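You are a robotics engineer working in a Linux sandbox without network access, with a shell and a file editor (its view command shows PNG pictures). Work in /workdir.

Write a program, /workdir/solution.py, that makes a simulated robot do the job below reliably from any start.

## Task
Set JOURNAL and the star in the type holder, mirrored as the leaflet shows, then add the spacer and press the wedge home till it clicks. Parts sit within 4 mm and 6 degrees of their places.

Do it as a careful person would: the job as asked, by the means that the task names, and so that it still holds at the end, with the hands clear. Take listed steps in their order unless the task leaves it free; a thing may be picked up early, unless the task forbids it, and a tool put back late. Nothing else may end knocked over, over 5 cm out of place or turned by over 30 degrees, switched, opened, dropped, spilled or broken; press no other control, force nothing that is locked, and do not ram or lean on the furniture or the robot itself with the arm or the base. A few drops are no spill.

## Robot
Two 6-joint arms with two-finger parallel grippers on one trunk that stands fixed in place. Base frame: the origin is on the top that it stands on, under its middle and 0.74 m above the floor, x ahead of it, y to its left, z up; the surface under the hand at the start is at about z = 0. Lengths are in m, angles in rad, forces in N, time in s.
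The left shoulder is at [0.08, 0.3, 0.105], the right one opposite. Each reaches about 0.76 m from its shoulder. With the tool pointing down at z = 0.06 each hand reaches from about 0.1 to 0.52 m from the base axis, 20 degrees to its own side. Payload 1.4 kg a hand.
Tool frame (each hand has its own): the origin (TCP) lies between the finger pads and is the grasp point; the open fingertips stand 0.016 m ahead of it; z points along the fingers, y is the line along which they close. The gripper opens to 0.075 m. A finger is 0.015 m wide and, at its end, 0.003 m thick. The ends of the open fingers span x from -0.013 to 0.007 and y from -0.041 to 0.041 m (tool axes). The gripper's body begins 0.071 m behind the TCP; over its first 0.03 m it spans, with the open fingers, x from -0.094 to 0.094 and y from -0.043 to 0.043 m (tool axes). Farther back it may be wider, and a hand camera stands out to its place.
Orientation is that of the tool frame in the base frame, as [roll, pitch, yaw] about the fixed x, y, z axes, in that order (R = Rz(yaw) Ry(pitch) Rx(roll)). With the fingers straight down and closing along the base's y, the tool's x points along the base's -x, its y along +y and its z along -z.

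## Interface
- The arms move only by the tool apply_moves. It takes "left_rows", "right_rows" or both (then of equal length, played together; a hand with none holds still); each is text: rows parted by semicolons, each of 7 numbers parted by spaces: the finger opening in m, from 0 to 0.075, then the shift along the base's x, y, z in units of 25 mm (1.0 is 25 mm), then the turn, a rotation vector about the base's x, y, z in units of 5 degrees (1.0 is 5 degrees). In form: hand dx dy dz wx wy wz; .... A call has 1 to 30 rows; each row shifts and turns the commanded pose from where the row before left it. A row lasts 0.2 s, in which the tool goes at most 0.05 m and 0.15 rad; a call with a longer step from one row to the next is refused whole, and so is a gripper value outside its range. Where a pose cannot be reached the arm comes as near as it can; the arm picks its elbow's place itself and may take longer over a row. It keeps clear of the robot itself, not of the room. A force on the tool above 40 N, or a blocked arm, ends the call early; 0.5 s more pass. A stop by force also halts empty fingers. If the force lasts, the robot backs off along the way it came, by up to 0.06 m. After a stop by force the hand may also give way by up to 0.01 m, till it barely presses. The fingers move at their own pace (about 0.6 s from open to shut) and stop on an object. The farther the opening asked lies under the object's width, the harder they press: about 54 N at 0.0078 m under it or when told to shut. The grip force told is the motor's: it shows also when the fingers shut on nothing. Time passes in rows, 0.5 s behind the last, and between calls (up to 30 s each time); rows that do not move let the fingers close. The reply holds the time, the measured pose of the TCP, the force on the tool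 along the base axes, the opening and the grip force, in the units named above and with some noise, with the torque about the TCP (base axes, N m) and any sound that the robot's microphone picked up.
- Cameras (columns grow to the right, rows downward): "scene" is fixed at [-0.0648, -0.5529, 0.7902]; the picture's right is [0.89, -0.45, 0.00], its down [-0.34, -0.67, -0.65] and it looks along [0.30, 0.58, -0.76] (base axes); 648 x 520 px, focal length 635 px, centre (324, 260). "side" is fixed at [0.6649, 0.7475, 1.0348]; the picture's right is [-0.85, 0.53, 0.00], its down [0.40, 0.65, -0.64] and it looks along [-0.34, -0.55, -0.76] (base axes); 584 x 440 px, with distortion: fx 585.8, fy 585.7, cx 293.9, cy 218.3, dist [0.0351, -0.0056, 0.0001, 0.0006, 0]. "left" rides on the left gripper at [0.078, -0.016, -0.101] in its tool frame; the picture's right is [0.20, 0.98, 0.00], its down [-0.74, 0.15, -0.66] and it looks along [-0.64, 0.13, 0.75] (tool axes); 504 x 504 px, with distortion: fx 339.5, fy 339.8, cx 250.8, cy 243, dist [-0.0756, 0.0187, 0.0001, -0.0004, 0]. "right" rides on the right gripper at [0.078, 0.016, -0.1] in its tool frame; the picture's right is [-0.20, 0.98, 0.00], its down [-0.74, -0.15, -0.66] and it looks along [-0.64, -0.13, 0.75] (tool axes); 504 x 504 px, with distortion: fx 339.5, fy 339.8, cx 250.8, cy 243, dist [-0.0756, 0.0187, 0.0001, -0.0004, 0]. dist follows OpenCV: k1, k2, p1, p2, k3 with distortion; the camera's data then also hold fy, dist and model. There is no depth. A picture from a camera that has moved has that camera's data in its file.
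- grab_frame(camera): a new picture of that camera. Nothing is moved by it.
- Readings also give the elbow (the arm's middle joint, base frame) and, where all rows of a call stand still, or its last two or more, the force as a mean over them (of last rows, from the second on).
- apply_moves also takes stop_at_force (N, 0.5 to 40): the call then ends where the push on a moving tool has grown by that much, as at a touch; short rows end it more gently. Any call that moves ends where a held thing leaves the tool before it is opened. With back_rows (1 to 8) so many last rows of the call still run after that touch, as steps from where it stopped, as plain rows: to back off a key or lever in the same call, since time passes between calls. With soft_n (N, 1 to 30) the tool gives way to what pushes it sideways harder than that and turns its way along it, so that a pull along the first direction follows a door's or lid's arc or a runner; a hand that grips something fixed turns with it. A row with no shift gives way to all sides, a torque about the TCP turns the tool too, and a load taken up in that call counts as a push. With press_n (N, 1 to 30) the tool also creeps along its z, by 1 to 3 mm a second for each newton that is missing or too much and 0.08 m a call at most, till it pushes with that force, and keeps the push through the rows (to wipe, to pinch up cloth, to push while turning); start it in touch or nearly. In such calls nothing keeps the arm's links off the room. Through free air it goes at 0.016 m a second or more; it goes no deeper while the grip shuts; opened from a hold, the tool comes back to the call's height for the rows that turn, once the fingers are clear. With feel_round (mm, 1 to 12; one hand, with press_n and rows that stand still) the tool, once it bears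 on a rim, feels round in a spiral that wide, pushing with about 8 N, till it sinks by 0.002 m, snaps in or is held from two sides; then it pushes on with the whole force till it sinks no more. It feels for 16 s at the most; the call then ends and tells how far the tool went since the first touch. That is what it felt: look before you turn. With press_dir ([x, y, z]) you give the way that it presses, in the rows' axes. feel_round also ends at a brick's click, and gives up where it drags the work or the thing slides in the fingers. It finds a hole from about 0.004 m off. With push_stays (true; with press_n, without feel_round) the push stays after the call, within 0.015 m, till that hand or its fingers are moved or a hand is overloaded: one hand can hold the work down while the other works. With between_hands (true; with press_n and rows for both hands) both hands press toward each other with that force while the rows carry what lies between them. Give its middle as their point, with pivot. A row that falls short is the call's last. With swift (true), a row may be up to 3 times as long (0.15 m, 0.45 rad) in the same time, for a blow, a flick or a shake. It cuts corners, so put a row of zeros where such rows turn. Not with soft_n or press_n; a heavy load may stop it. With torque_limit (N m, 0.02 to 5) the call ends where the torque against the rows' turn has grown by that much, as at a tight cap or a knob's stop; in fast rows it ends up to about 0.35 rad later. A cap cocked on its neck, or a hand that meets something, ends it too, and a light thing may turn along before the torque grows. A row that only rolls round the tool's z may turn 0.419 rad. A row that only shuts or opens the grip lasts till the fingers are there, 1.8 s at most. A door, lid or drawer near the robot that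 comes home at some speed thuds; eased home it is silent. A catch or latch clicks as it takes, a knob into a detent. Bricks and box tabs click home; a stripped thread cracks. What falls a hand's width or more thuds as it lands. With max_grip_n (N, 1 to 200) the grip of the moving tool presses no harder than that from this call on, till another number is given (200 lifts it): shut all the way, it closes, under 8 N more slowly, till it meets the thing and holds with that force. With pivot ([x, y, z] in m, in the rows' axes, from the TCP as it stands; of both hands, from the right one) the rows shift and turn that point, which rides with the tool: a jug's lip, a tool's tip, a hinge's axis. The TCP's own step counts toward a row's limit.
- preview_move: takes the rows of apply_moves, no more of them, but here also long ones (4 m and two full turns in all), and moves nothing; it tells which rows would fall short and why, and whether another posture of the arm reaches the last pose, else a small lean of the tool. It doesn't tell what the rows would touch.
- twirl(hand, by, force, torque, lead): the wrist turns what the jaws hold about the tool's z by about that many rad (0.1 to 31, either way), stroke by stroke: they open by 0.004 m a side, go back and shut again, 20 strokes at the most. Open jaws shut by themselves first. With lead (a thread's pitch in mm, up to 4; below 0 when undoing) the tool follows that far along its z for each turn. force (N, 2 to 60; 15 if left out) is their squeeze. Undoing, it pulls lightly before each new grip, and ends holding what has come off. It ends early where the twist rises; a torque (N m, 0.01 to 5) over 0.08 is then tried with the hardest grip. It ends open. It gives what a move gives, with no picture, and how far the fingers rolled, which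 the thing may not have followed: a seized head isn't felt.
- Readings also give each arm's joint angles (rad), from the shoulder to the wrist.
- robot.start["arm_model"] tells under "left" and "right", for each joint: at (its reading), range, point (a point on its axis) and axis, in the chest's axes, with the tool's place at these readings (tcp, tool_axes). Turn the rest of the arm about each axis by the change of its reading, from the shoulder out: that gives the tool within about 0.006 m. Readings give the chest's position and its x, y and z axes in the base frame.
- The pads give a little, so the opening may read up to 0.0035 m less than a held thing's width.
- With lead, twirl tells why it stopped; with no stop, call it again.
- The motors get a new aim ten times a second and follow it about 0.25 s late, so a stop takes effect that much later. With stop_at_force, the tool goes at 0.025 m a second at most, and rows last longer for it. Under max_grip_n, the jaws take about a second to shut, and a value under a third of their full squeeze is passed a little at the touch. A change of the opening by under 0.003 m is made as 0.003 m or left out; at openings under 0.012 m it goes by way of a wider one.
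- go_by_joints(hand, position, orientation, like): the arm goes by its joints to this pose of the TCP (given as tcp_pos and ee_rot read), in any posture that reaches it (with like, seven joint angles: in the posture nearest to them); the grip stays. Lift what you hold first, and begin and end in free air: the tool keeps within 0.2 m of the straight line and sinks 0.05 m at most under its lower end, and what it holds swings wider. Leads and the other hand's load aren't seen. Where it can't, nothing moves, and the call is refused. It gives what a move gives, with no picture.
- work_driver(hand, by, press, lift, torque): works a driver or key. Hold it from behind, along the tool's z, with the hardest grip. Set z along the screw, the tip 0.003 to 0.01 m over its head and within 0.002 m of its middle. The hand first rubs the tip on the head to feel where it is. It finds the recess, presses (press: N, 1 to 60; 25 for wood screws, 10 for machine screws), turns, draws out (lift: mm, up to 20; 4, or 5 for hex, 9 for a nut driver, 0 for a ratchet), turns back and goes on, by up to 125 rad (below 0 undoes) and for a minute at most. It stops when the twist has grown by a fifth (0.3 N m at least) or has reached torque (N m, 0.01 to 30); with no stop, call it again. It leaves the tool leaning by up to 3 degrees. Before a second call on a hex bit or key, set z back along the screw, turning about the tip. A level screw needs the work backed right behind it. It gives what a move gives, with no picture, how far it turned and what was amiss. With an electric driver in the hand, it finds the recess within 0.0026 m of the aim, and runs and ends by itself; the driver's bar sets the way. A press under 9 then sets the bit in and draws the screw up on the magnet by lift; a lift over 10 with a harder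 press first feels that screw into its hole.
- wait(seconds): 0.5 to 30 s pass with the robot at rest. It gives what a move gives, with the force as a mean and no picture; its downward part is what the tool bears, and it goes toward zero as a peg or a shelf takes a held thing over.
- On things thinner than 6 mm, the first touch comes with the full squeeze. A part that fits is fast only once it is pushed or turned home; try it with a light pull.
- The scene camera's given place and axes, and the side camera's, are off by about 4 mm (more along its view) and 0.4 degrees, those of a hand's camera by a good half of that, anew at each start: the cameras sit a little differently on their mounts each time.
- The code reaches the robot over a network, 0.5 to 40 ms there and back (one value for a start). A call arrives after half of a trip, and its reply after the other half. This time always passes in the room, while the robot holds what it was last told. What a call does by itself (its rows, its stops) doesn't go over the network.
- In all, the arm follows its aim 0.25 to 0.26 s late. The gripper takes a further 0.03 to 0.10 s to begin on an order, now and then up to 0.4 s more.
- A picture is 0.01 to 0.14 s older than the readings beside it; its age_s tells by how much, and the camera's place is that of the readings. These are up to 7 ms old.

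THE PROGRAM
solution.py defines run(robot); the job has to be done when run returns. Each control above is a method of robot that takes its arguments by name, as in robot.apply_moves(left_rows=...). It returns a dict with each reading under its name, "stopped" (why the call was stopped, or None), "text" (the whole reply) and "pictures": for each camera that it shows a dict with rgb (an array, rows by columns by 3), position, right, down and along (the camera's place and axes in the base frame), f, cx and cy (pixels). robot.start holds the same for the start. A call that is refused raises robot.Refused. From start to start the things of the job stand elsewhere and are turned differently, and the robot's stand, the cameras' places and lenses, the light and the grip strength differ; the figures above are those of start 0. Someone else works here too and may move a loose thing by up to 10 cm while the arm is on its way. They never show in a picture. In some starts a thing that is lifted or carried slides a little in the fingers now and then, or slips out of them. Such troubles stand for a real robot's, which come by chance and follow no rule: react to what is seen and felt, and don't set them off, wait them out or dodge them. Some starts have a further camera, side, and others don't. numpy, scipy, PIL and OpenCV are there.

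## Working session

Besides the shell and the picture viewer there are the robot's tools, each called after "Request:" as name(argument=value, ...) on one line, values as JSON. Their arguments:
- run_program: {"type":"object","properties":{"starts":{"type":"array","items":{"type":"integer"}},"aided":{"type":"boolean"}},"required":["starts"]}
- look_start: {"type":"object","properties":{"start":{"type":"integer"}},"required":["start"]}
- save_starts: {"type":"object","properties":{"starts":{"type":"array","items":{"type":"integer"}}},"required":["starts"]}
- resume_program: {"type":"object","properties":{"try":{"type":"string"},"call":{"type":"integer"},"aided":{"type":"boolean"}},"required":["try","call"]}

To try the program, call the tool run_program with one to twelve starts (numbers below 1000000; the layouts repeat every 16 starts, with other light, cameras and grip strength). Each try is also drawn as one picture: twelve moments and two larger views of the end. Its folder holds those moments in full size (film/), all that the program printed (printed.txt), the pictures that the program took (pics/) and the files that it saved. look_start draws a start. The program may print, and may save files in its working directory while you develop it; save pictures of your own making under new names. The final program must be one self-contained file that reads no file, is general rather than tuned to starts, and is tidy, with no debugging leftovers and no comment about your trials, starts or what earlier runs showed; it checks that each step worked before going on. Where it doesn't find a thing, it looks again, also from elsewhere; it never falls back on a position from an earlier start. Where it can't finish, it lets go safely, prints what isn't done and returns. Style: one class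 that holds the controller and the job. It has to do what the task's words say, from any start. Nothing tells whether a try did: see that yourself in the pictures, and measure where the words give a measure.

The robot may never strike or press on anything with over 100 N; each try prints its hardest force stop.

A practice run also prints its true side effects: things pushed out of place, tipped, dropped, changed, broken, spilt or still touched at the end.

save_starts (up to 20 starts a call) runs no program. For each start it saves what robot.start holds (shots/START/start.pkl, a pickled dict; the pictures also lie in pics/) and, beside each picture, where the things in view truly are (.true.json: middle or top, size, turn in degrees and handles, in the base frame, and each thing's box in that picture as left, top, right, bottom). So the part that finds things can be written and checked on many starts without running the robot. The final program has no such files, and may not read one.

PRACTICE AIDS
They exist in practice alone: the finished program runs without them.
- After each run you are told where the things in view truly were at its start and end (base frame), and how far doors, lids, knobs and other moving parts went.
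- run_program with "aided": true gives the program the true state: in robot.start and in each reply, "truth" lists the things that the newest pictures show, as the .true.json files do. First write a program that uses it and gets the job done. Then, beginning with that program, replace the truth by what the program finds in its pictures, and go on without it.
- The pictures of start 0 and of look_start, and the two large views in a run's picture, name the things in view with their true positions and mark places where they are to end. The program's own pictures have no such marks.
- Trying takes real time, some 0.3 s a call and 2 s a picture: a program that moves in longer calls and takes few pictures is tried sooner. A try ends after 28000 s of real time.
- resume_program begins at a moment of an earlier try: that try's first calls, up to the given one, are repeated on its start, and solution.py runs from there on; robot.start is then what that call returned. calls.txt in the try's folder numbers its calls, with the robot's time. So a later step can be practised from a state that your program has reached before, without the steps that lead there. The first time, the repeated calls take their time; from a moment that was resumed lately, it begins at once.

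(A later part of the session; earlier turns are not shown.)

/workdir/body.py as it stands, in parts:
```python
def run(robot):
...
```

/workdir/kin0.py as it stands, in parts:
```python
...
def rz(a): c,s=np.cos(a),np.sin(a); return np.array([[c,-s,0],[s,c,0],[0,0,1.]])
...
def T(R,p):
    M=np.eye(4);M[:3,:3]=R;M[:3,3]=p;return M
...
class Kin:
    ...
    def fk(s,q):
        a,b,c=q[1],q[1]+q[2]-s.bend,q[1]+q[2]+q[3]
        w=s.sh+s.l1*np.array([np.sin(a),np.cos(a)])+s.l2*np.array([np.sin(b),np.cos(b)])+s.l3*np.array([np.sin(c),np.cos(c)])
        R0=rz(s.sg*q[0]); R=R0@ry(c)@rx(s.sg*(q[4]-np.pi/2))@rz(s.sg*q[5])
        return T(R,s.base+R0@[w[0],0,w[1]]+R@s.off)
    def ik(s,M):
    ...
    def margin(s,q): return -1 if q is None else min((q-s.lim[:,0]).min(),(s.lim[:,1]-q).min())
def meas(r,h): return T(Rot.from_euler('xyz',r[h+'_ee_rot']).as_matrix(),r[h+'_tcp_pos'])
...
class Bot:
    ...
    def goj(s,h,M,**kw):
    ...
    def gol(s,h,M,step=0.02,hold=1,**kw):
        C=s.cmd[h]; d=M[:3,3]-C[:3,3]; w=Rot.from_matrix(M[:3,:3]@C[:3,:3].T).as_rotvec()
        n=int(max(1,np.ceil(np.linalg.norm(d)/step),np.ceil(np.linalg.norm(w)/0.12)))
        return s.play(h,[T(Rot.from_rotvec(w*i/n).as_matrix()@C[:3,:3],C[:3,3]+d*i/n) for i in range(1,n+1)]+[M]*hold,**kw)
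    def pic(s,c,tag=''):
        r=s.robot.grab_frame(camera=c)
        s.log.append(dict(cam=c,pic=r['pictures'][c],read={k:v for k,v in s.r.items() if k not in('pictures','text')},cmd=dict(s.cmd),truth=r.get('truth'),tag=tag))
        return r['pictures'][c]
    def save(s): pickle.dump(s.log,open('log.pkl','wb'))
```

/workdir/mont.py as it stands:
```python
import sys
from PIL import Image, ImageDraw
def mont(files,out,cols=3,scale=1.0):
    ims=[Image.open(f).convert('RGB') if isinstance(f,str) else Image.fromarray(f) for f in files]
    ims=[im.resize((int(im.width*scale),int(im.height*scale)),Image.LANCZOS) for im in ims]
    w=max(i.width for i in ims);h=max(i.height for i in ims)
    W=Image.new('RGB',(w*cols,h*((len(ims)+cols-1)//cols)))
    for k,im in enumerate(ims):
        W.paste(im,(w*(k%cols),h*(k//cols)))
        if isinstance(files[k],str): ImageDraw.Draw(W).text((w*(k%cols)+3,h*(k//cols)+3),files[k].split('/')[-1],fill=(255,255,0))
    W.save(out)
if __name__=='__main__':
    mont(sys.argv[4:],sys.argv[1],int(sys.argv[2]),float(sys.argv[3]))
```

Request:
run_program(starts=[0], aided=true)

```text
start 0: the program ran to its end; ended at 47 s after 36 calls; force stops 0; side effects: none; picture: runs/005_start0/film.png
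truly, at the start (base frame, m): type holder middle [0.257, 0.054, 0.012], turned -92.0 degrees; brass letter middle [0.274, -0.348, 0.012], turned 154.0 degrees; brass letter middle [0.395, -0.204, 0.012], turned -131.0 degrees; brass letter middle [0.097, 0.151, 0.012], turned -86.0 degrees; brass letter middle [0.27, -0.106, 0.012], turned -58.0 degrees; brass letter middle [0.231, 0.29, 0.012], turned -155.0 degrees; brass letter middle [0.414, 0.325, 0.012], turned 175.0 degrees; brass letter middle [0.396, 0.077, 0.012], turned -102.0 degrees; brass star middle [0.207, 0.226, 0.012], turned 34.0 degrees; silver spacer middle [0.121, -0.18, 0.01], turned -124.0 degrees; red wedge middle [0.291, -0.281, 0.008], turned -13.0 degrees; leaflet middle [0.604, 0.085, 0.133], turned -84.0 degrees
truly, at the end (base frame, m): type holder middle [0.212, 0.03, 0.012], turned -131.0 degrees; brass letter middle [0.274, -0.348, 0.012], turned 154.0 degrees; brass letter middle [0.395, -0.204, 0.012], turned -131.0 degrees; brass letter middle [0.097, 0.151, 0.012], turned -86.0 degrees; brass letter middle [0.27, -0.106, 0.012], turned -58.0 degrees; brass letter middle [0.231, 0.29, 0.012], turned -155.0 degrees; brass letter middle [0.414, 0.325, 0.012], turned 175.0 degrees; brass letter middle [0.396, 0.077, 0.012], turned -102.0 degrees; brass star middle [0.207, 0.226, 0.012], turned 34.0 degrees; silver spacer middle [0.121, -0.18, 0.01], turned -124.0 degrees; red wedge middle [0.291, -0.281, 0.008], turned -13.0 degrees; leaflet middle [0.604, 0.085, 0.133], turned -84.0 degrees
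right t 2.6 at [ 0.2501 -0.0792  0.1395] err [ 0.1  0.8 -0.5] [ 0.02  0.39 -0.12] F [-0.4, 1.3, 0.4] g 0.075 0.0 None []
right t 4.0 at [ 0.1999 -0.0007  0.14  ] err [-0.1 -0.7 -0. ] [ 0.23 -0.09 -0.3 ] F [-0.7, 0.0, 0.2] g 0.075 0.1 None []
right t 5.1 at [0.2007 0.048  0.1011] err [ 0.7 -2.   1.1] [-0.   -0.03 -0.01] F [-0.4, -0.8, -1.0] g 0.075 0.0 None []
right t 6.5 at [ 0.2001 -0.0268  0.0416] err [0.1 3.2 1.6] [ 0.52 -0.09 -0.18] F [1.0, 1.2, 2.0] g 0.075 0.0 None []
right t 8.3 at [0.2019 0.1194 0.0417] err [ 1.9 -0.6  1.7] [ 0.4  -0.09 -0.01] F [-0.7, -2.6, 0.0] g 0.075 0.0 None []
right t 11.5 at [0.1955 0.1161 0.0415] err [-4.5 -3.9  1.5] [ 0.15 -0.68  9.09] F [-1.5, -3.5, -0.7] g 0.075 0.1 None []
right t 12.8 at [0.1991 0.0517 0.0988] err [-0.9  1.7 -1.2] [0.2  0.4  0.78] F [0.5, 0.7, 0.2] g 0.075 0.1 None []
right t 14.2 at [ 0.1987 -0.0189  0.0389] err [-1.3  1.1 -1.1] [-0.09  0.52 -0.21] F [0.1, 0.1, -1.0] g 0.075 0.2 None []
right t 16.1 at [ 0.1977 -0.0204  0.0398] err [-2.3 -0.4 -0.2] [-0.21  0.7   0.49] F [0.2, 0.6, 0.7] g 0.075 0.1 None []
right t 22.5 at [0.2004 0.0491 0.1007] err [ 0.4 -0.9  0.7] [ 0.43 -0.12 -0.4 ] F [0.5, -2.6, -1.2] g 0.075 0.1 None []
right t 27.7 at [0.399  0.0203 0.2009] err [-1.   0.3  0.9] [0.03 0.23 0.74] F [-0.8, -2.0, -0.9] g 0.075 0.1 None []
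right t 29.1 at [ 4.700e-01 -4.000e-04  1.246e-01] err [-0.  -0.4  4.6] [ 0.02 -0.29 -0.3 ] F [-0.7, -0.3, 0.2] g 0.075 0.1 None []
unreachable [0.47 0.1  0.12] None
right t 31.2 at [ 0.3018 -0.2009  0.1193] err [ 1.8 -0.9 -0.7] [-0.29 -0.23  0.12] F [0.6, 0.3, 1.0] g 0.075 0.0 None []
right t 32.6 at [ 0.2916 -0.2817  0.0397] err [ 0.6 -0.7 -0.3] [-0.4   0.21  0.59] F [0.6, 0.5, -0.6] g 0.075 0.1 None []
right t 35.8 at [ 0.2916 -0.2819  0.0391] err [ 0.6 -0.9 -0.9] [ 0.16  0.17 -0.42] F [0.8, -0.6, 0.4] g 0.075 0.0 None []
right t 41.2 at [ 0.2918 -0.281   0.0395] err [ 0.8  0.  -0.5] [-0.19 -0.05  0.18] F [-0.1, -0.1, 0.3] g 0.075 0.1 None []
right t 45.4 at [ 0.201  -0.2001  0.1185] err [ 1.  -0.1 -1.5] [-0.09  0.21 -0.69] F [-0.7, -0.8, -0.2] g 0.075 0.1 None []
right t 46.8 at [ 0.1325 -0.1785  0.0522] err [11.5  1.5 12.2] [ 0.    0.39 -4.  ] F [1.1, 0.3, 1.6] g 0.075 0.1 None ["right hand out of reach, approached as far as the arm can: row 4 (row 4: the arm would meet the robot's body; short by 0.015 m and 0.07 rad)"]
```

```bash
cd /workdir; python3 mont.py tmp/a.png 4 1 $(ls runs/005_start0/pics/*_right.png | sed -n '2,13p')
```

```text
(no output)
```

View /workdir/tmp/a.png

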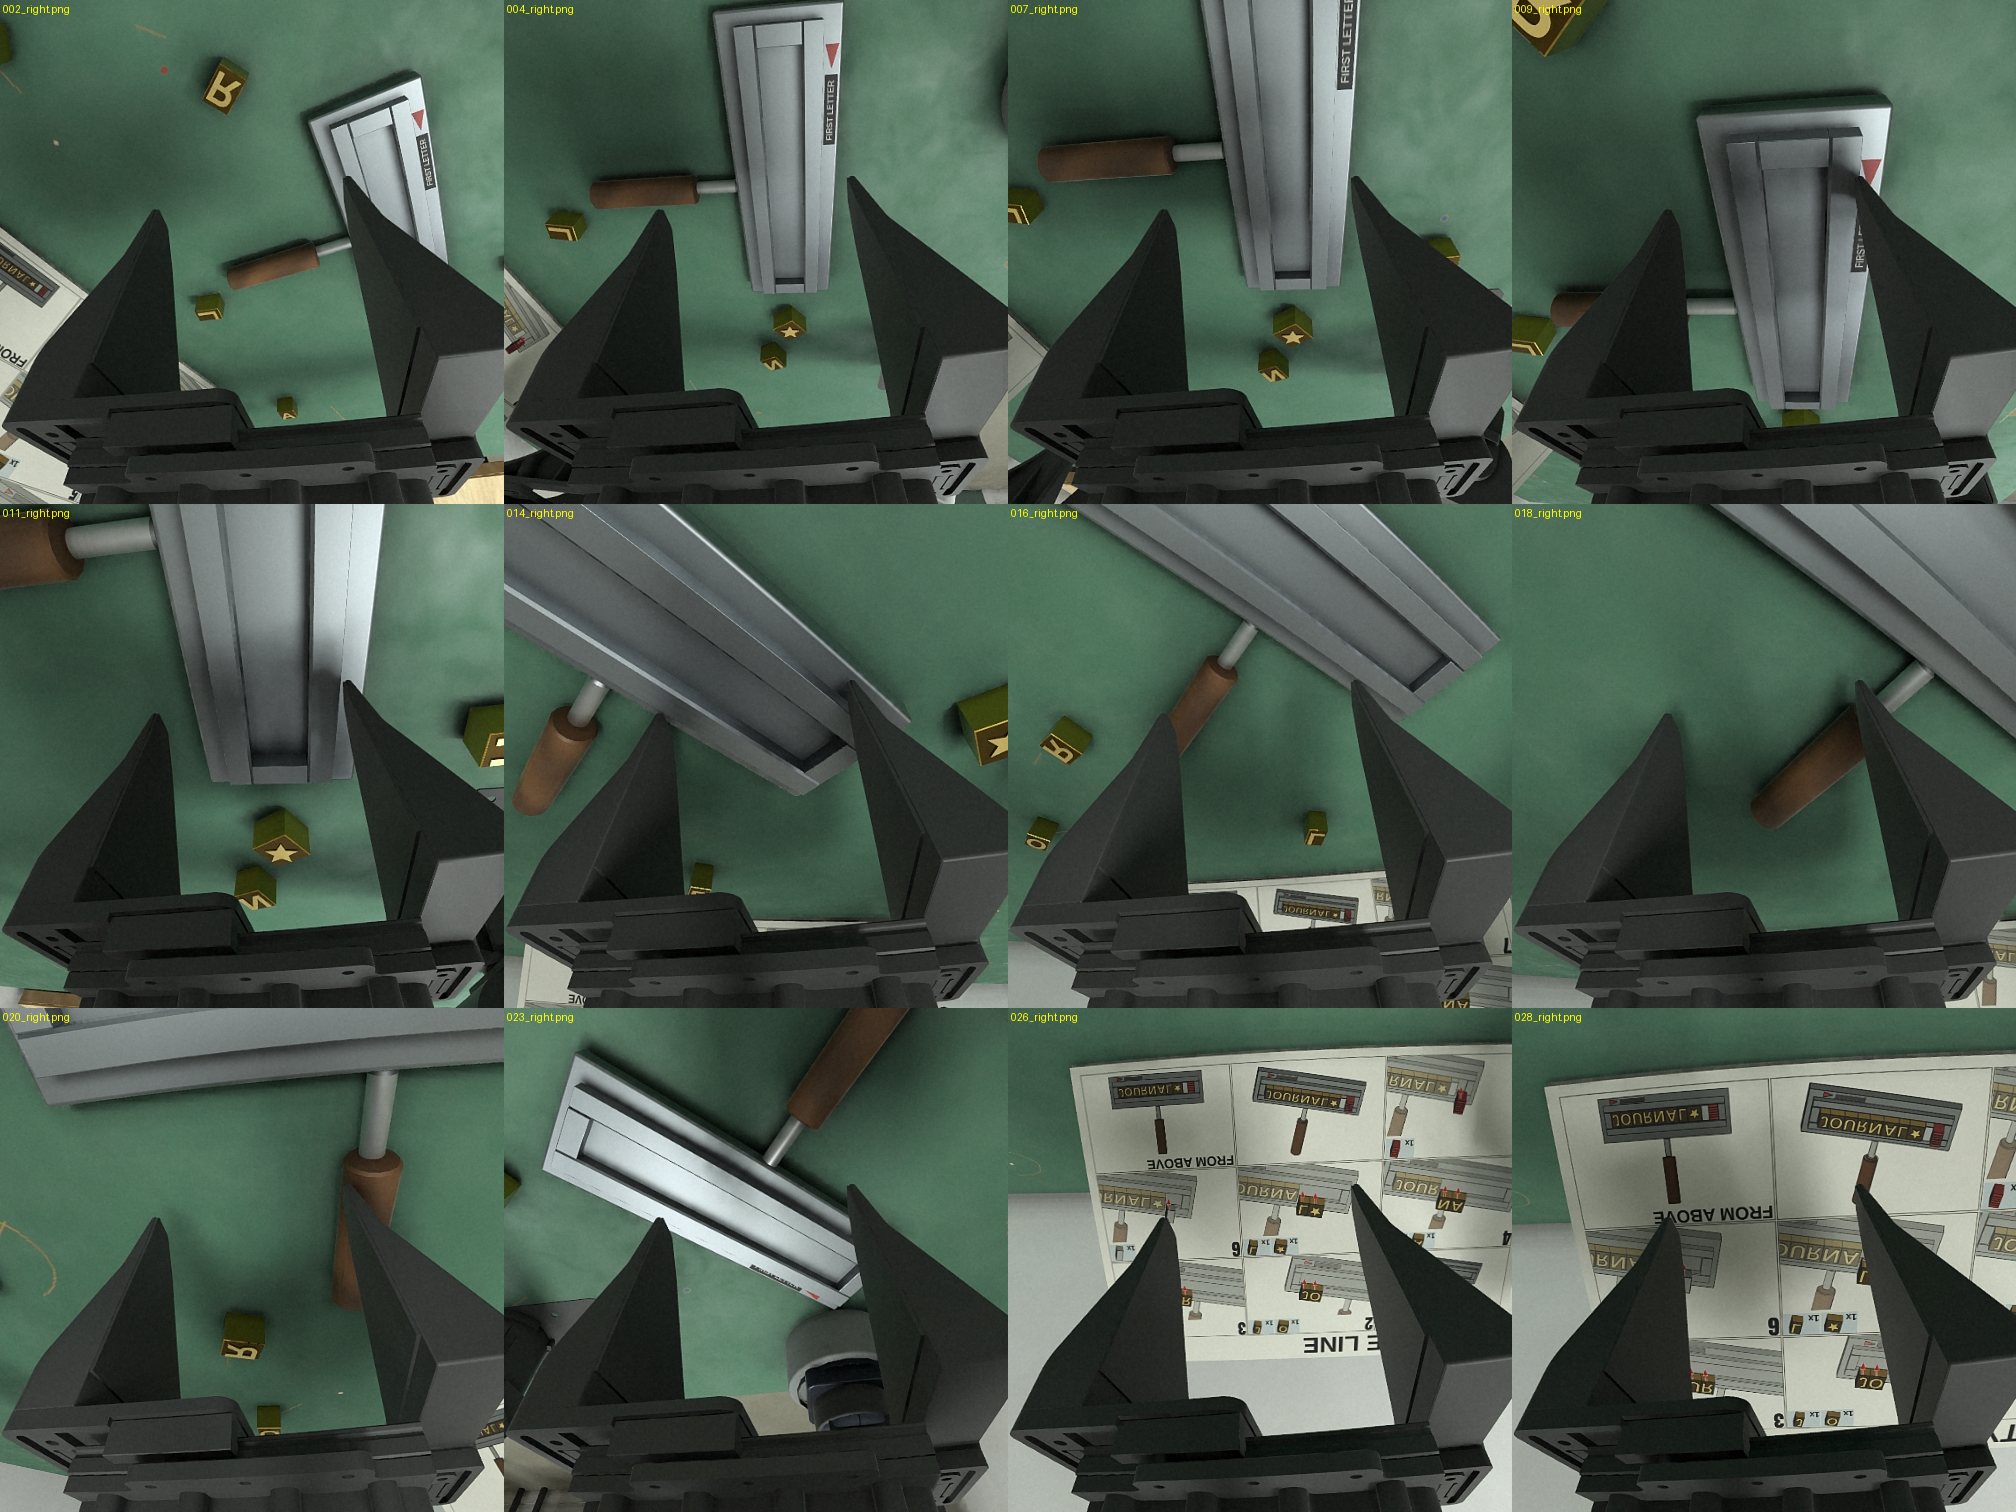

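```bash
cd /workdir; ls runs/005_start0/pics/*_right.png | tail -5; python3 - <<'EOF'
from PIL import Image
import glob
f=sorted(glob.glob('runs/005_start0/pics/*_right.png'))
W=Image.new('RGB',(1600,1040))
W.paste(Image.open(f[12]).crop((70,50,504,170)).rotate(180).resize((1600,442),Image.LANCZOS),(0,0))
for i,g in enumerate(f[14:17]+f[18:19]):
    W.paste(Image.open(g).crop((180,120,340,340)).resize((400,550),Image.LANCZOS),(400*i,450))
W.save('tmp/a.png')
EOF
```

```text
runs/005_start0/pics/032_right.png
runs/005_start0/pics/035_right.png
runs/005_start0/pics/038_right.png
runs/005_start0/pics/040_right.png
runs/005_start0/pics/043_right.png
```

View /workdir/tmp/a.png

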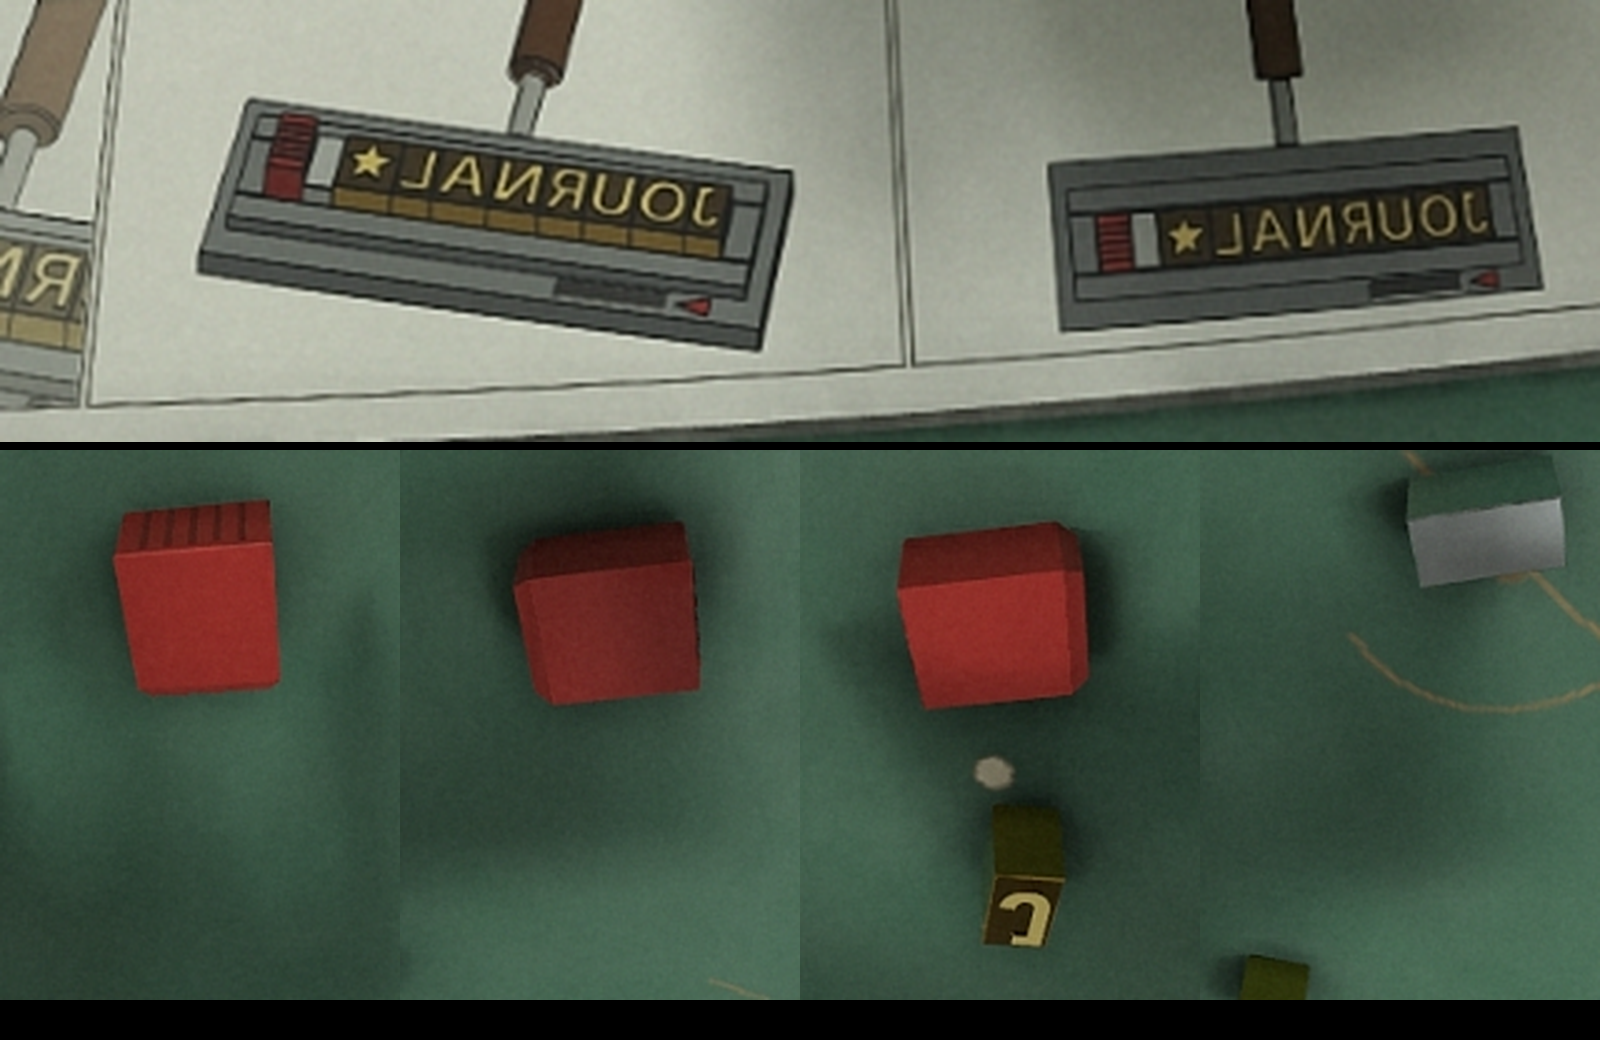

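```bash
cd /workdir; python3 - <<'EOF'
from PIL import Image,ImageOps
W=Image.new('RGB',(1600,1400))
p='runs/005_start0/pics/'
W.paste(Image.open(p+'009_right.png').crop((180,80,400,270)).resize((800,690),Image.BICUBIC),(0,0))
W.paste(Image.open(p+'014_right.png').crop((200,110,420,300)).resize((800,690),Image.BICUBIC),(800,0))
W.paste(Image.open(p+'023_right.png').crop((30,30,200,177)).resize((800,690),Image.BICUBIC),(0,700))
W.paste(Image.open(p+'011_right.png').crop((160,110,380,300)).resize((800,690),Image.BICUBIC),(800,700))
W.save('tmp/a.png')
EOF
```

```text
(no output)
```

View /workdir/tmp/a.png

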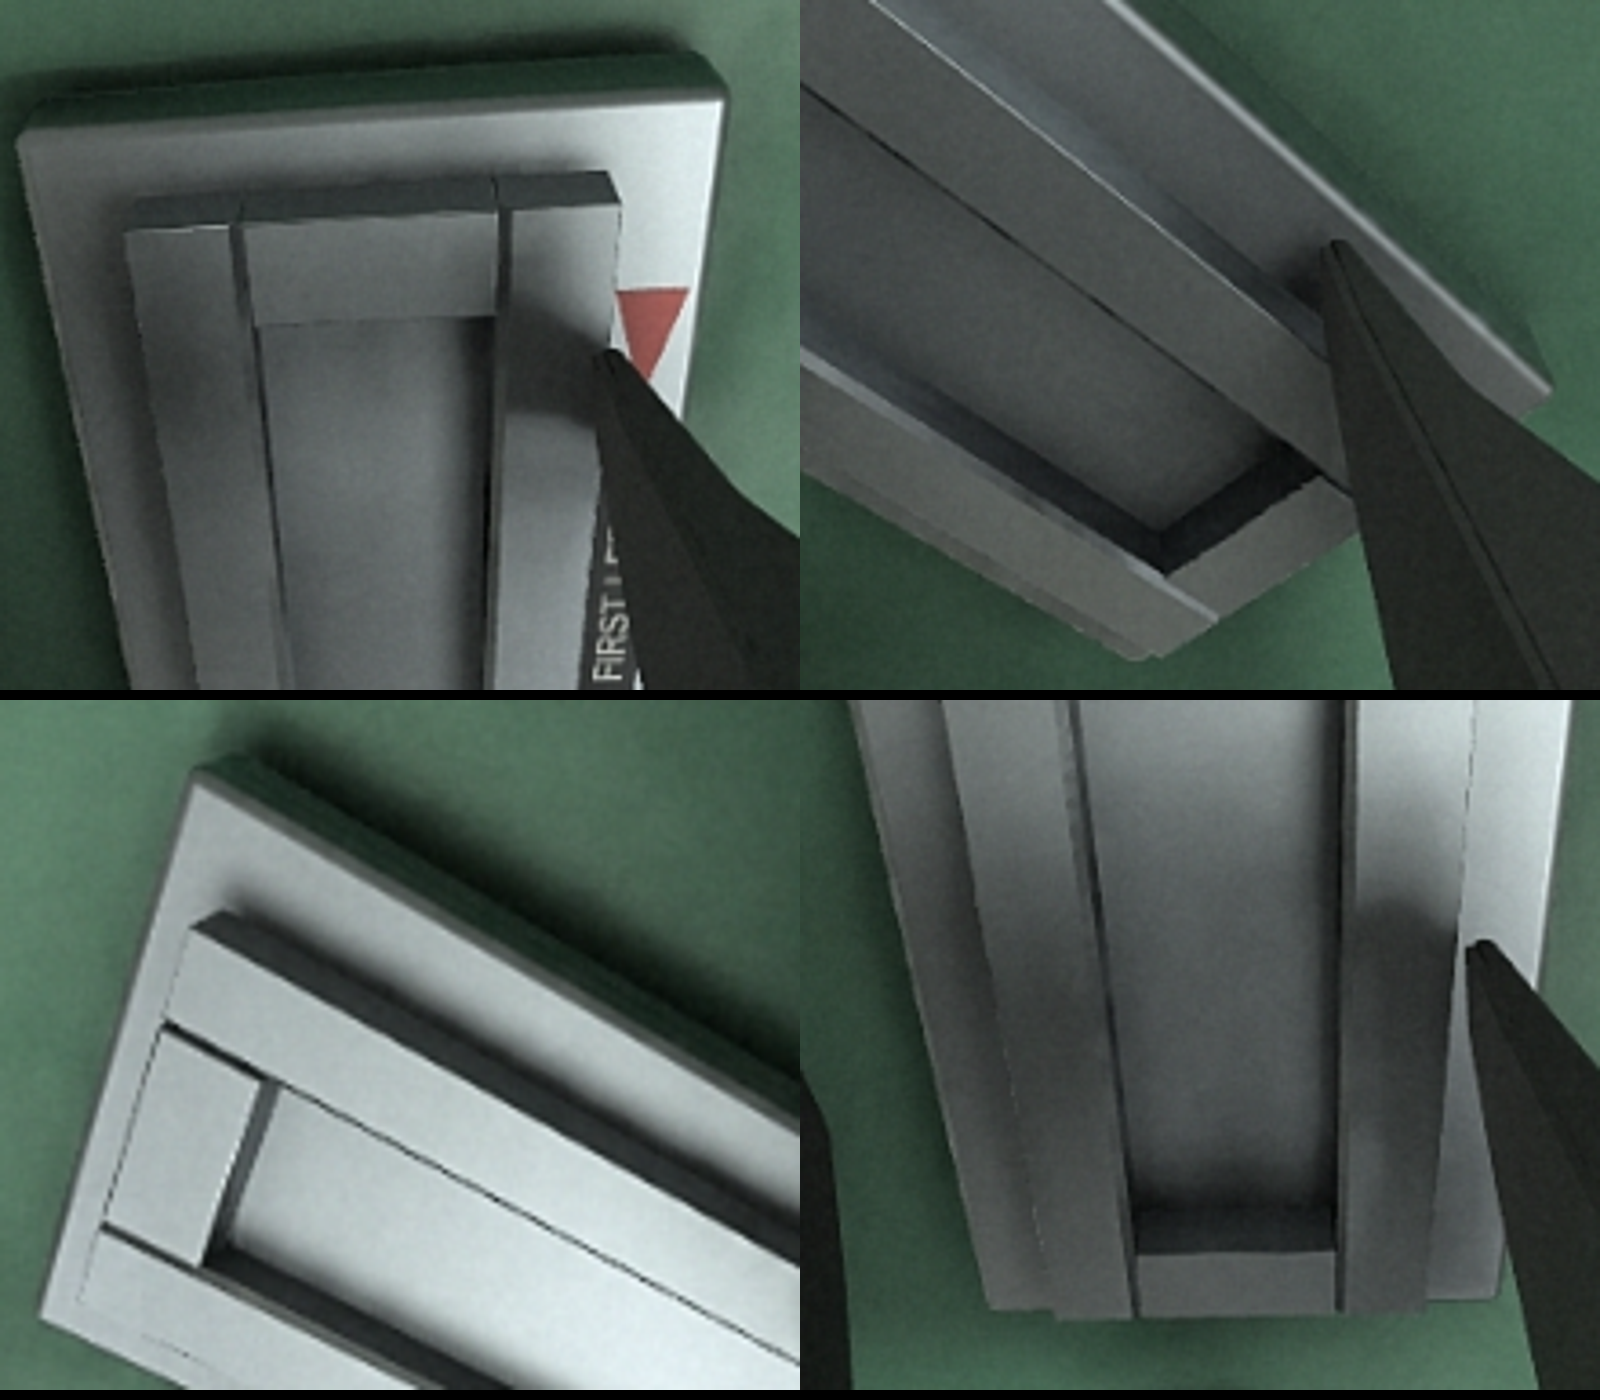

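```bash
cd /workdir
python3 - <<'EOF'
import numpy as np, cv2, pickle
from kin0 import *
from scipy.optimize import least_squares
np.set_printoptions(suppress=True,precision=2,linewidth=200)
L=pickle.load(open('runs/005_start0/log.pkl','rb'))
def proj(pic,C,P):
    c=(P-C[:3,3])@C[:3,:3]; K=np.array([[pic['f'],0,pic['cx']],[0,pic['fy'],pic['cy']],[0,0,1]])
    return cv2.projectPoints(c,np.zeros(3),np.zeros(3),K,pic['dist'])[0][:,0]
names='W zp RL RW zr CL CW CL2'.split(); g0=np.array([37,12,108,25,22,96,13,96.])
def pt(k,sx,sy,g):
    W,zp,RL,RW,zr,CL,CW,CL2=g
    if sx<0: CL=CL2
    return np.array({'pt':[117*sx,W*sy,zp],'pb':[117*sx,W*sy,0],'rt':[RL*sx,RW*sy,zr],'rb':[RL*sx,RW*sy,zp],'st':[CL*sx,CW*sy,zr],'sb':[CL*sx,CW*sy,zp]}[k])/1000
a=lambda x,y:(180+x/3.636-.5,80+y/3.636-.5); b=lambda x,y:(30+x/4.706-.5,30+y/4.706-.5); c=lambda x,y:(160+x/3.636-.5,110+y/3.636-.5)
obs={3:[('pt',1,1,a(18,135)),('pt',1,-1,a(730,93)),('pb',1,1,a(38,100)),('pb',1,-1,a(700,52)),('rt',1,1,a(124,232)),('rt',1,-1,a(620,204)),('rb',1,1,a(136,200)),('rb',1,-1,a(608,171)),('st',1,1,a(255,325)),('st',1,-1,a(497,317)),('rt',-1,1,(258,408)),('rt',-1,-1,(321,407))],
9:[('pt',-1,1,b(195,70)),('pt',-1,-1,b(38,617)),('pb',-1,1,b(238,55)),('rt',-1,1,b(192,231)),('rb',-1,1,b(224,212)),('rt',-1,-1,b(78,603)),('st',-1,1,b(262,383)),('st',-1,-1,b(202,567)),('sb',-1,-1,b(226,543)),('pt',1,-1,(334,299))],
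1:[('pt',1,1,(209,13)),('pt',1,-1,(338,3)),('rt',1,1,(230,28)),('rt',1,-1,(319,19)),('pt',-1,1,(249,291)),('pt',-1,-1,(325,290)),('st',1,1,(252,47)),('st',1,-1,(298,44))]}
def cam(pic): return T(np.array([pic['right'],pic['down'],pic['along']]).T,pic['position'])
H={3:(.257,.054,-92),1:(.257,.054,-92),9:(.212,.03,-131)}
C0={}
for i in obs:
    x,y,t=H[i]; R=rz(np.radians(t)); C0[i]=np.linalg.inv(T(R,np.array([x,y,0])-R@[0,0.058,0]))@cam(L[i]['pic'])
def res(x):
    r=[]
    for n,i in enumerate(obs):
        v=x[8+6*n:14+6*n]; C=T(Rot.from_rotvec(v[3:]).as_matrix()@C0[i][:3,:3],C0[i][:3,3]+v[:3])
        r.append((proj(L[i]['pic'],C,np.array([pt(*o[:3],x[:8]) for o in obs[i]]))-[o[3] for o in obs[i]]).ravel())
    return np.concatenate(r)
s=least_squares(res,np.r_[g0,np.zeros(18)],x_scale='jac')
print(dict(zip(names,s.x.round(2)))); print(s.x[8:].reshape(-1,6)*[1e3,1e3,1e3,57.3,57.3,57.3]); print(s.fun)
EOF
```

```text
{'W': np.float64(36.47), 'zp': np.float64(12.88), 'RL': np.float64(109.77), 'RW': np.float64(24.73), 'zr': np.float64(22.04), 'CL': np.float64(98.44), 'CW': np.float64(12.84), 'CL2': np.float64(98.52)}
[[ -1.94  10.41  -1.68   2.54  -1.6    4.82]
 [-12.55  -6.7    1.27   3.41  -0.23   3.6 ]
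 [ -3.02   6.53   1.16   3.51  -2.2    4.5 ]]
[-0.49  1.26  0.05 -0.02  0.37 -0.37  0.08  0.48  0.39  0.35  0.64 -0.    0.22 -0.71 -0.47 -0.63 -0.72  0.47  0.04 -0.88 -0.08 -0.55 -0.18  0.58 -0.88  0.29 -0.19  0.77 -0.12 -0.14  0.04 -0.33  0.36
 -0.35  0.9   0.23  0.13 -0.26 -0.45  0.45  0.65 -0.79 -0.48  0.29  0.83  0.85  0.55 -1.82 -0.31 -0.2  -0.38  0.46  0.45  0.31 -1.2  -0.03  0.55  0.75 -0.73 -0.16]
```

```bash
cd /workdir; cat > body.py <<'EOF'
def run(robot):
    b=Bot(robot); D=np.radians; rng=np.random.default_rng(1)
    tr={}
    for t in robot.start['truth']: tr.setdefault(t['name'],t)
    t=tr['type holder']; R=rz(D(t['yaw'])); H=T(R,np.array(t['centre'])*[1,1,0]-R@[0,0.059,0])
    K=np.array([[x,y,0.02,1] for x in np.linspace(-.11,.11,7) for y in (-.03,.03)])@H.T
    hull=np.array([[0,-.04,.016],[0,.04,.016],[.11,.04,-.09],[.11,-.04,-.09],[-.1,.09,-.08],[-.1,-.09,-.08],[0,.09,-.08],[0,-.09,-.08]])
    for h in ('right','left'):
        k=b.k[h]; p=robot.start['pictures'][h]; E=np.linalg.inv(meas(robot.start,h))@T(np.array([p['right'],p['down'],p['along']]).T,p['position'])
        def ok(q):
            M=k.fk(q); P=hull@M[:3,:3].T+M[:3,3]
            return P[:,2].min()>0.05 and (P[:,0]-0.4*P[:,2]).max()<0.47 and np.hypot(P[:,0],P[:,1]).min()>0.13 and (P[:,1]*k.sg).max()<0.19 and np.hypot(*(M[:2,3]-k.base[:2]))>0.18
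        def sees(q):
            C=k.fk(q)@E; c=(K[:,:3]-C[:3,3])@C[:3,:3]; u=250+340*c[:,0]/c[:,2]; v=243+340*c[:,1]/c[:,2]
            vis=(c[:,2]>0)&(u>5)&(u<500)&(v>5)&((v<190)|((v<380)&(abs(u-265)<85)))
            return vis.mean()>0.8 and c[:,2].mean()<0.33
        n=0; home=b.cmd[h]
        b.gol(h,T(home[:3,:3],home[:3,3]*[0.8,1,0]+[0,0,0.14]))
        home=b.cmd[h]
        b.pic(h,'start')
        for it in range(400000):
            q=np.array([rng.uniform(0,1.6),rng.uniform(-.4,1.3),rng.uniform(.4,2.2),rng.uniform(0,1.5),rng.uniform(1,2.15),rng.uniform(-2,2)])
            if not(sees(q) and ok(q)): continue
            q0=k.ik(b.cmd[h])
            if not all(ok(q0+(q-q0)*s) for s in np.linspace(0.1,1,12)): continue
            b.goj(h,k.fk(q)); b.gol(h,b.cmd[h]); b.pic(h,'cal'); n+=1
            if n in(3,6):
                for j in range(6):
                    for sgn in(1,-1):
                        q2=q.copy(); q2[j]+=sgn*0.05
                        if k.margin(q2)>0.02:
                            b.goj(h,k.fk(q2)); b.goj(h,k.fk(q)); b.pic(h,'back%d%+d'%(j,sgn))
            if n>=22: break
        b.gol(h,T(b.cmd[h][:3,:3],b.cmd[h][:3,3]+[0,0,0.0]))
        q=k.ik(b.cmd[h]); b.goj(h,home)
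        for g in (0.05,0.035,0.025,0.0,0.075):
            b.g[h]=g; b.gol(h,b.cmd[h],hold=4); b.pic(h,'grip')
    b.save()
EOF
cat kin0.py body.py > solution.py
```

```text
(no output)
```

Request:
run_program(starts=[0,8,15], aided=true)

```text
start 0: the program ran to its end; ended at 282 s after 301 calls; force stops 0; side effects: none; picture: runs/006_start0/film.png
truly, at the start (base frame, m): type holder middle [0.257, 0.054, 0.012], turned -92.0 degrees; brass letter middle [0.274, -0.348, 0.012], turned 154.0 degrees; brass letter middle [0.395, -0.204, 0.012], turned -131.0 degrees; brass letter middle [0.097, 0.151, 0.012], turned -86.0 degrees; brass letter middle [0.27, -0.106, 0.012], turned -58.0 degrees; brass letter middle [0.231, 0.29, 0.012], turned -155.0 degrees; brass letter middle [0.414, 0.325, 0.012], turned 175.0 degrees; brass letter middle [0.396, 0.077, 0.012], turned -102.0 degrees; brass star middle [0.207, 0.226, 0.012], turned 34.0 degrees; silver spacer middle [0.121, -0.18, 0.01], turned -124.0 degrees; red wedge middle [0.291, -0.281, 0.008], turned -13.0 degrees; leaflet middle [0.604, 0.085, 0.133], turned -84.0 degrees
truly, at the end (base frame, m): type holder middle [0.257, 0.054, 0.012], turned -92.0 degrees; brass letter middle [0.274, -0.348, 0.012], turned 154.0 degrees; brass letter middle [0.395, -0.204, 0.012], turned -131.0 degrees; brass letter middle [0.097, 0.151, 0.012], turned -86.0 degrees; brass letter middle [0.27, -0.106, 0.012], turned -58.0 degrees; brass letter middle [0.231, 0.29, 0.012], turned -155.0 degrees; brass letter middle [0.414, 0.325, 0.012], turned 175.0 degrees; brass star middle [0.207, 0.226, 0.012], turned 34.0 degrees; silver spacer middle [0.121, -0.18, 0.01], turned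 -124.0 degrees; red wedge middle [0.291, -0.281, 0.008], turned -13.0 degrees; leaflet middle [0.604, 0.085, 0.133], turned -84.0 degrees

start 8: the program ran to its end; ended at 278 s after 304 calls; force stops 0; side effects: none; picture: runs/006_start8/film.png
truly, at the start (base frame, m): type holder middle [0.217, 0.064, 0.012], turned -99.0 degrees; brass letter middle [0.164, -0.151, 0.012], turned 117.0 degrees; brass letter middle [0.347, -0.296, 0.012], turned 111.0 degrees; brass letter middle [0.209, 0.31, 0.012], turned 130.0 degrees; brass letter middle [0.397, -0.313, 0.012], turned 59.0 degrees; brass letter middle [0.212, 0.454, 0.012], turned -164.0 degrees; brass letter middle [0.327, 0.45, 0.012], turned 138.0 degrees; brass letter middle [0.139, 0.249, 0.012], turned 59.0 degrees; brass star middle [0.226, 0.222, 0.012], turned -92.0 degrees; silver spacer middle [0.256, -0.121, 0.01], turned -151.0 degrees; red wedge middle [0.378, -0.13, 0.008], turned -61.0 degrees; leaflet middle [0.613, 0.055, 0.133], turned -83.0 degrees
truly, at the end (base frame, m): type holder middle [0.217, 0.064, 0.012], turned -99.0 degrees; brass letter middle [0.164, -0.151, 0.012], turned 117.0 degrees; brass letter middle [0.347, -0.296, 0.012], turned 111.0 degrees; brass letter middle [0.209, 0.31, 0.012], turned 130.0 degrees; brass letter middle [0.397, -0.313, 0.012], turned 59.0 degrees; brass letter middle [0.212, 0.454, 0.012], turned -164.0 degrees; brass letter middle [0.327, 0.45, 0.012], turned 138.0 degrees; brass letter middle [0.139, 0.249, 0.012], turned 59.0 degrees; brass star middle [0.226, 0.222, 0.012], turned -92.0 degrees; silver spacer middle [0.256, -0.121, 0.01], turned -151.0 degrees; red wedge middle [0.378, -0.13,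 0.008], turned -61.0 degrees; leaflet middle [0.613, 0.055, 0.133], turned -83.0 degrees

start 15: the program ran to its end; ended at 287 s after 306 calls; force stops 0; side effects: none; picture: runs/006_start15/film.png
truly, at the start (base frame, m): type holder middle [0.372, -0.107, 0.012], turned -93.0 degrees; brass letter middle [0.195, -0.514, 0.012], turned 140.0 degrees; brass letter middle [0.272, -0.365, 0.012], turned -43.0 degrees; brass letter middle [0.379, 0.22, 0.012], turned -64.0 degrees; brass letter middle [0.235, 0.007, 0.012], turned -120.0 degrees; brass letter middle [0.326, 0.225, 0.012], turned 108.0 degrees; brass letter middle [0.273, 0.214, 0.012], turned 44.0 degrees; brass letter middle [0.344, 0.082, 0.012], turned -64.0 degrees; brass star middle [0.103, 0.02, 0.012], turned 71.0 degrees; silver spacer middle [0.281, -0.28, 0.01], turned -72.0 degrees; red wedge middle [0.122, -0.142, 0.008], turned -179.0 degrees; leaflet middle [0.639, 0.036, 0.133], turned -91.0 degrees
truly, at the end (base frame, m): type holder middle [0.372, -0.107, 0.012], turned -93.0 degrees; brass letter middle [0.195, -0.514, 0.012], turned 140.0 degrees; brass letter middle [0.272, -0.365, 0.012], turned -43.0 degrees; brass letter middle [0.379, 0.22, 0.012], turned -64.0 degrees; brass letter middle [0.235, 0.007, 0.012], turned -120.0 degrees; brass letter middle [0.326, 0.225, 0.012], turned 108.0 degrees; brass letter middle [0.273, 0.214, 0.012], turned 44.0 degrees; brass letter middle [0.344, 0.082, 0.012], turned -64.0 degrees; brass star middle [0.103, 0.02, 0.012], turned 71.0 degrees; silver spacer middle [0.281, -0.28, 0.01], turned -72.0 degrees; red wedge middle [0.122, -0.142, 0.008], turned -179.0 degrees; leaflet middle [0.639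, 0.036, 0.133], turned -91.0 degrees
```

```bash
cd /workdir; python3 - <<'EOF'
import pickle,numpy as np
from mont import mont
from kin0 import *
np.set_printoptions(suppress=True,precision=5,linewidth=200)
L=pickle.load(open('runs/006_start8/log.pkl','rb'))
G=[l for l in L if l['tag']=='grip']
for l in G: print(l['cam'],l['read'][l['cam']+'_grip_width'],end='; ')
f=lambda a:(255*(a/255.)**0.55).astype(np.uint8)
mont([f(G[i]['pic']['rgb']) for i in (4,2,3,9,7,8)],'tmp/a.png',3,1.2)
for h in('left','right'):
  E=[np.linalg.inv(meas(l['read'],h))@T(np.array([l['pic'][k] for k in('right','down','along')]).T,l['pic']['position']) for l in L if l['cam']==h]
  print(np.mean(E,0)[:3],np.std(E,0).max())
EOF
```

```text
right 0.0499; right 0.0349; right 0.025; right 0.0; right 0.075; left 0.0499; left 0.0349; left 0.025; left 0.0; left 0.0745; [[ 0.20311 -0.73848 -0.64296  0.07826]
 [ 0.97915  0.15289  0.13374 -0.01621]
 [-0.00046 -0.65672  0.75413 -0.10132]] 0.0009344392552461199
[[-0.20288 -0.73811 -0.64344  0.07829]
 [ 0.9792  -0.15275 -0.13353  0.01698]
 [ 0.00029 -0.65716  0.75376 -0.10005]] 0.0008214517828337344
```

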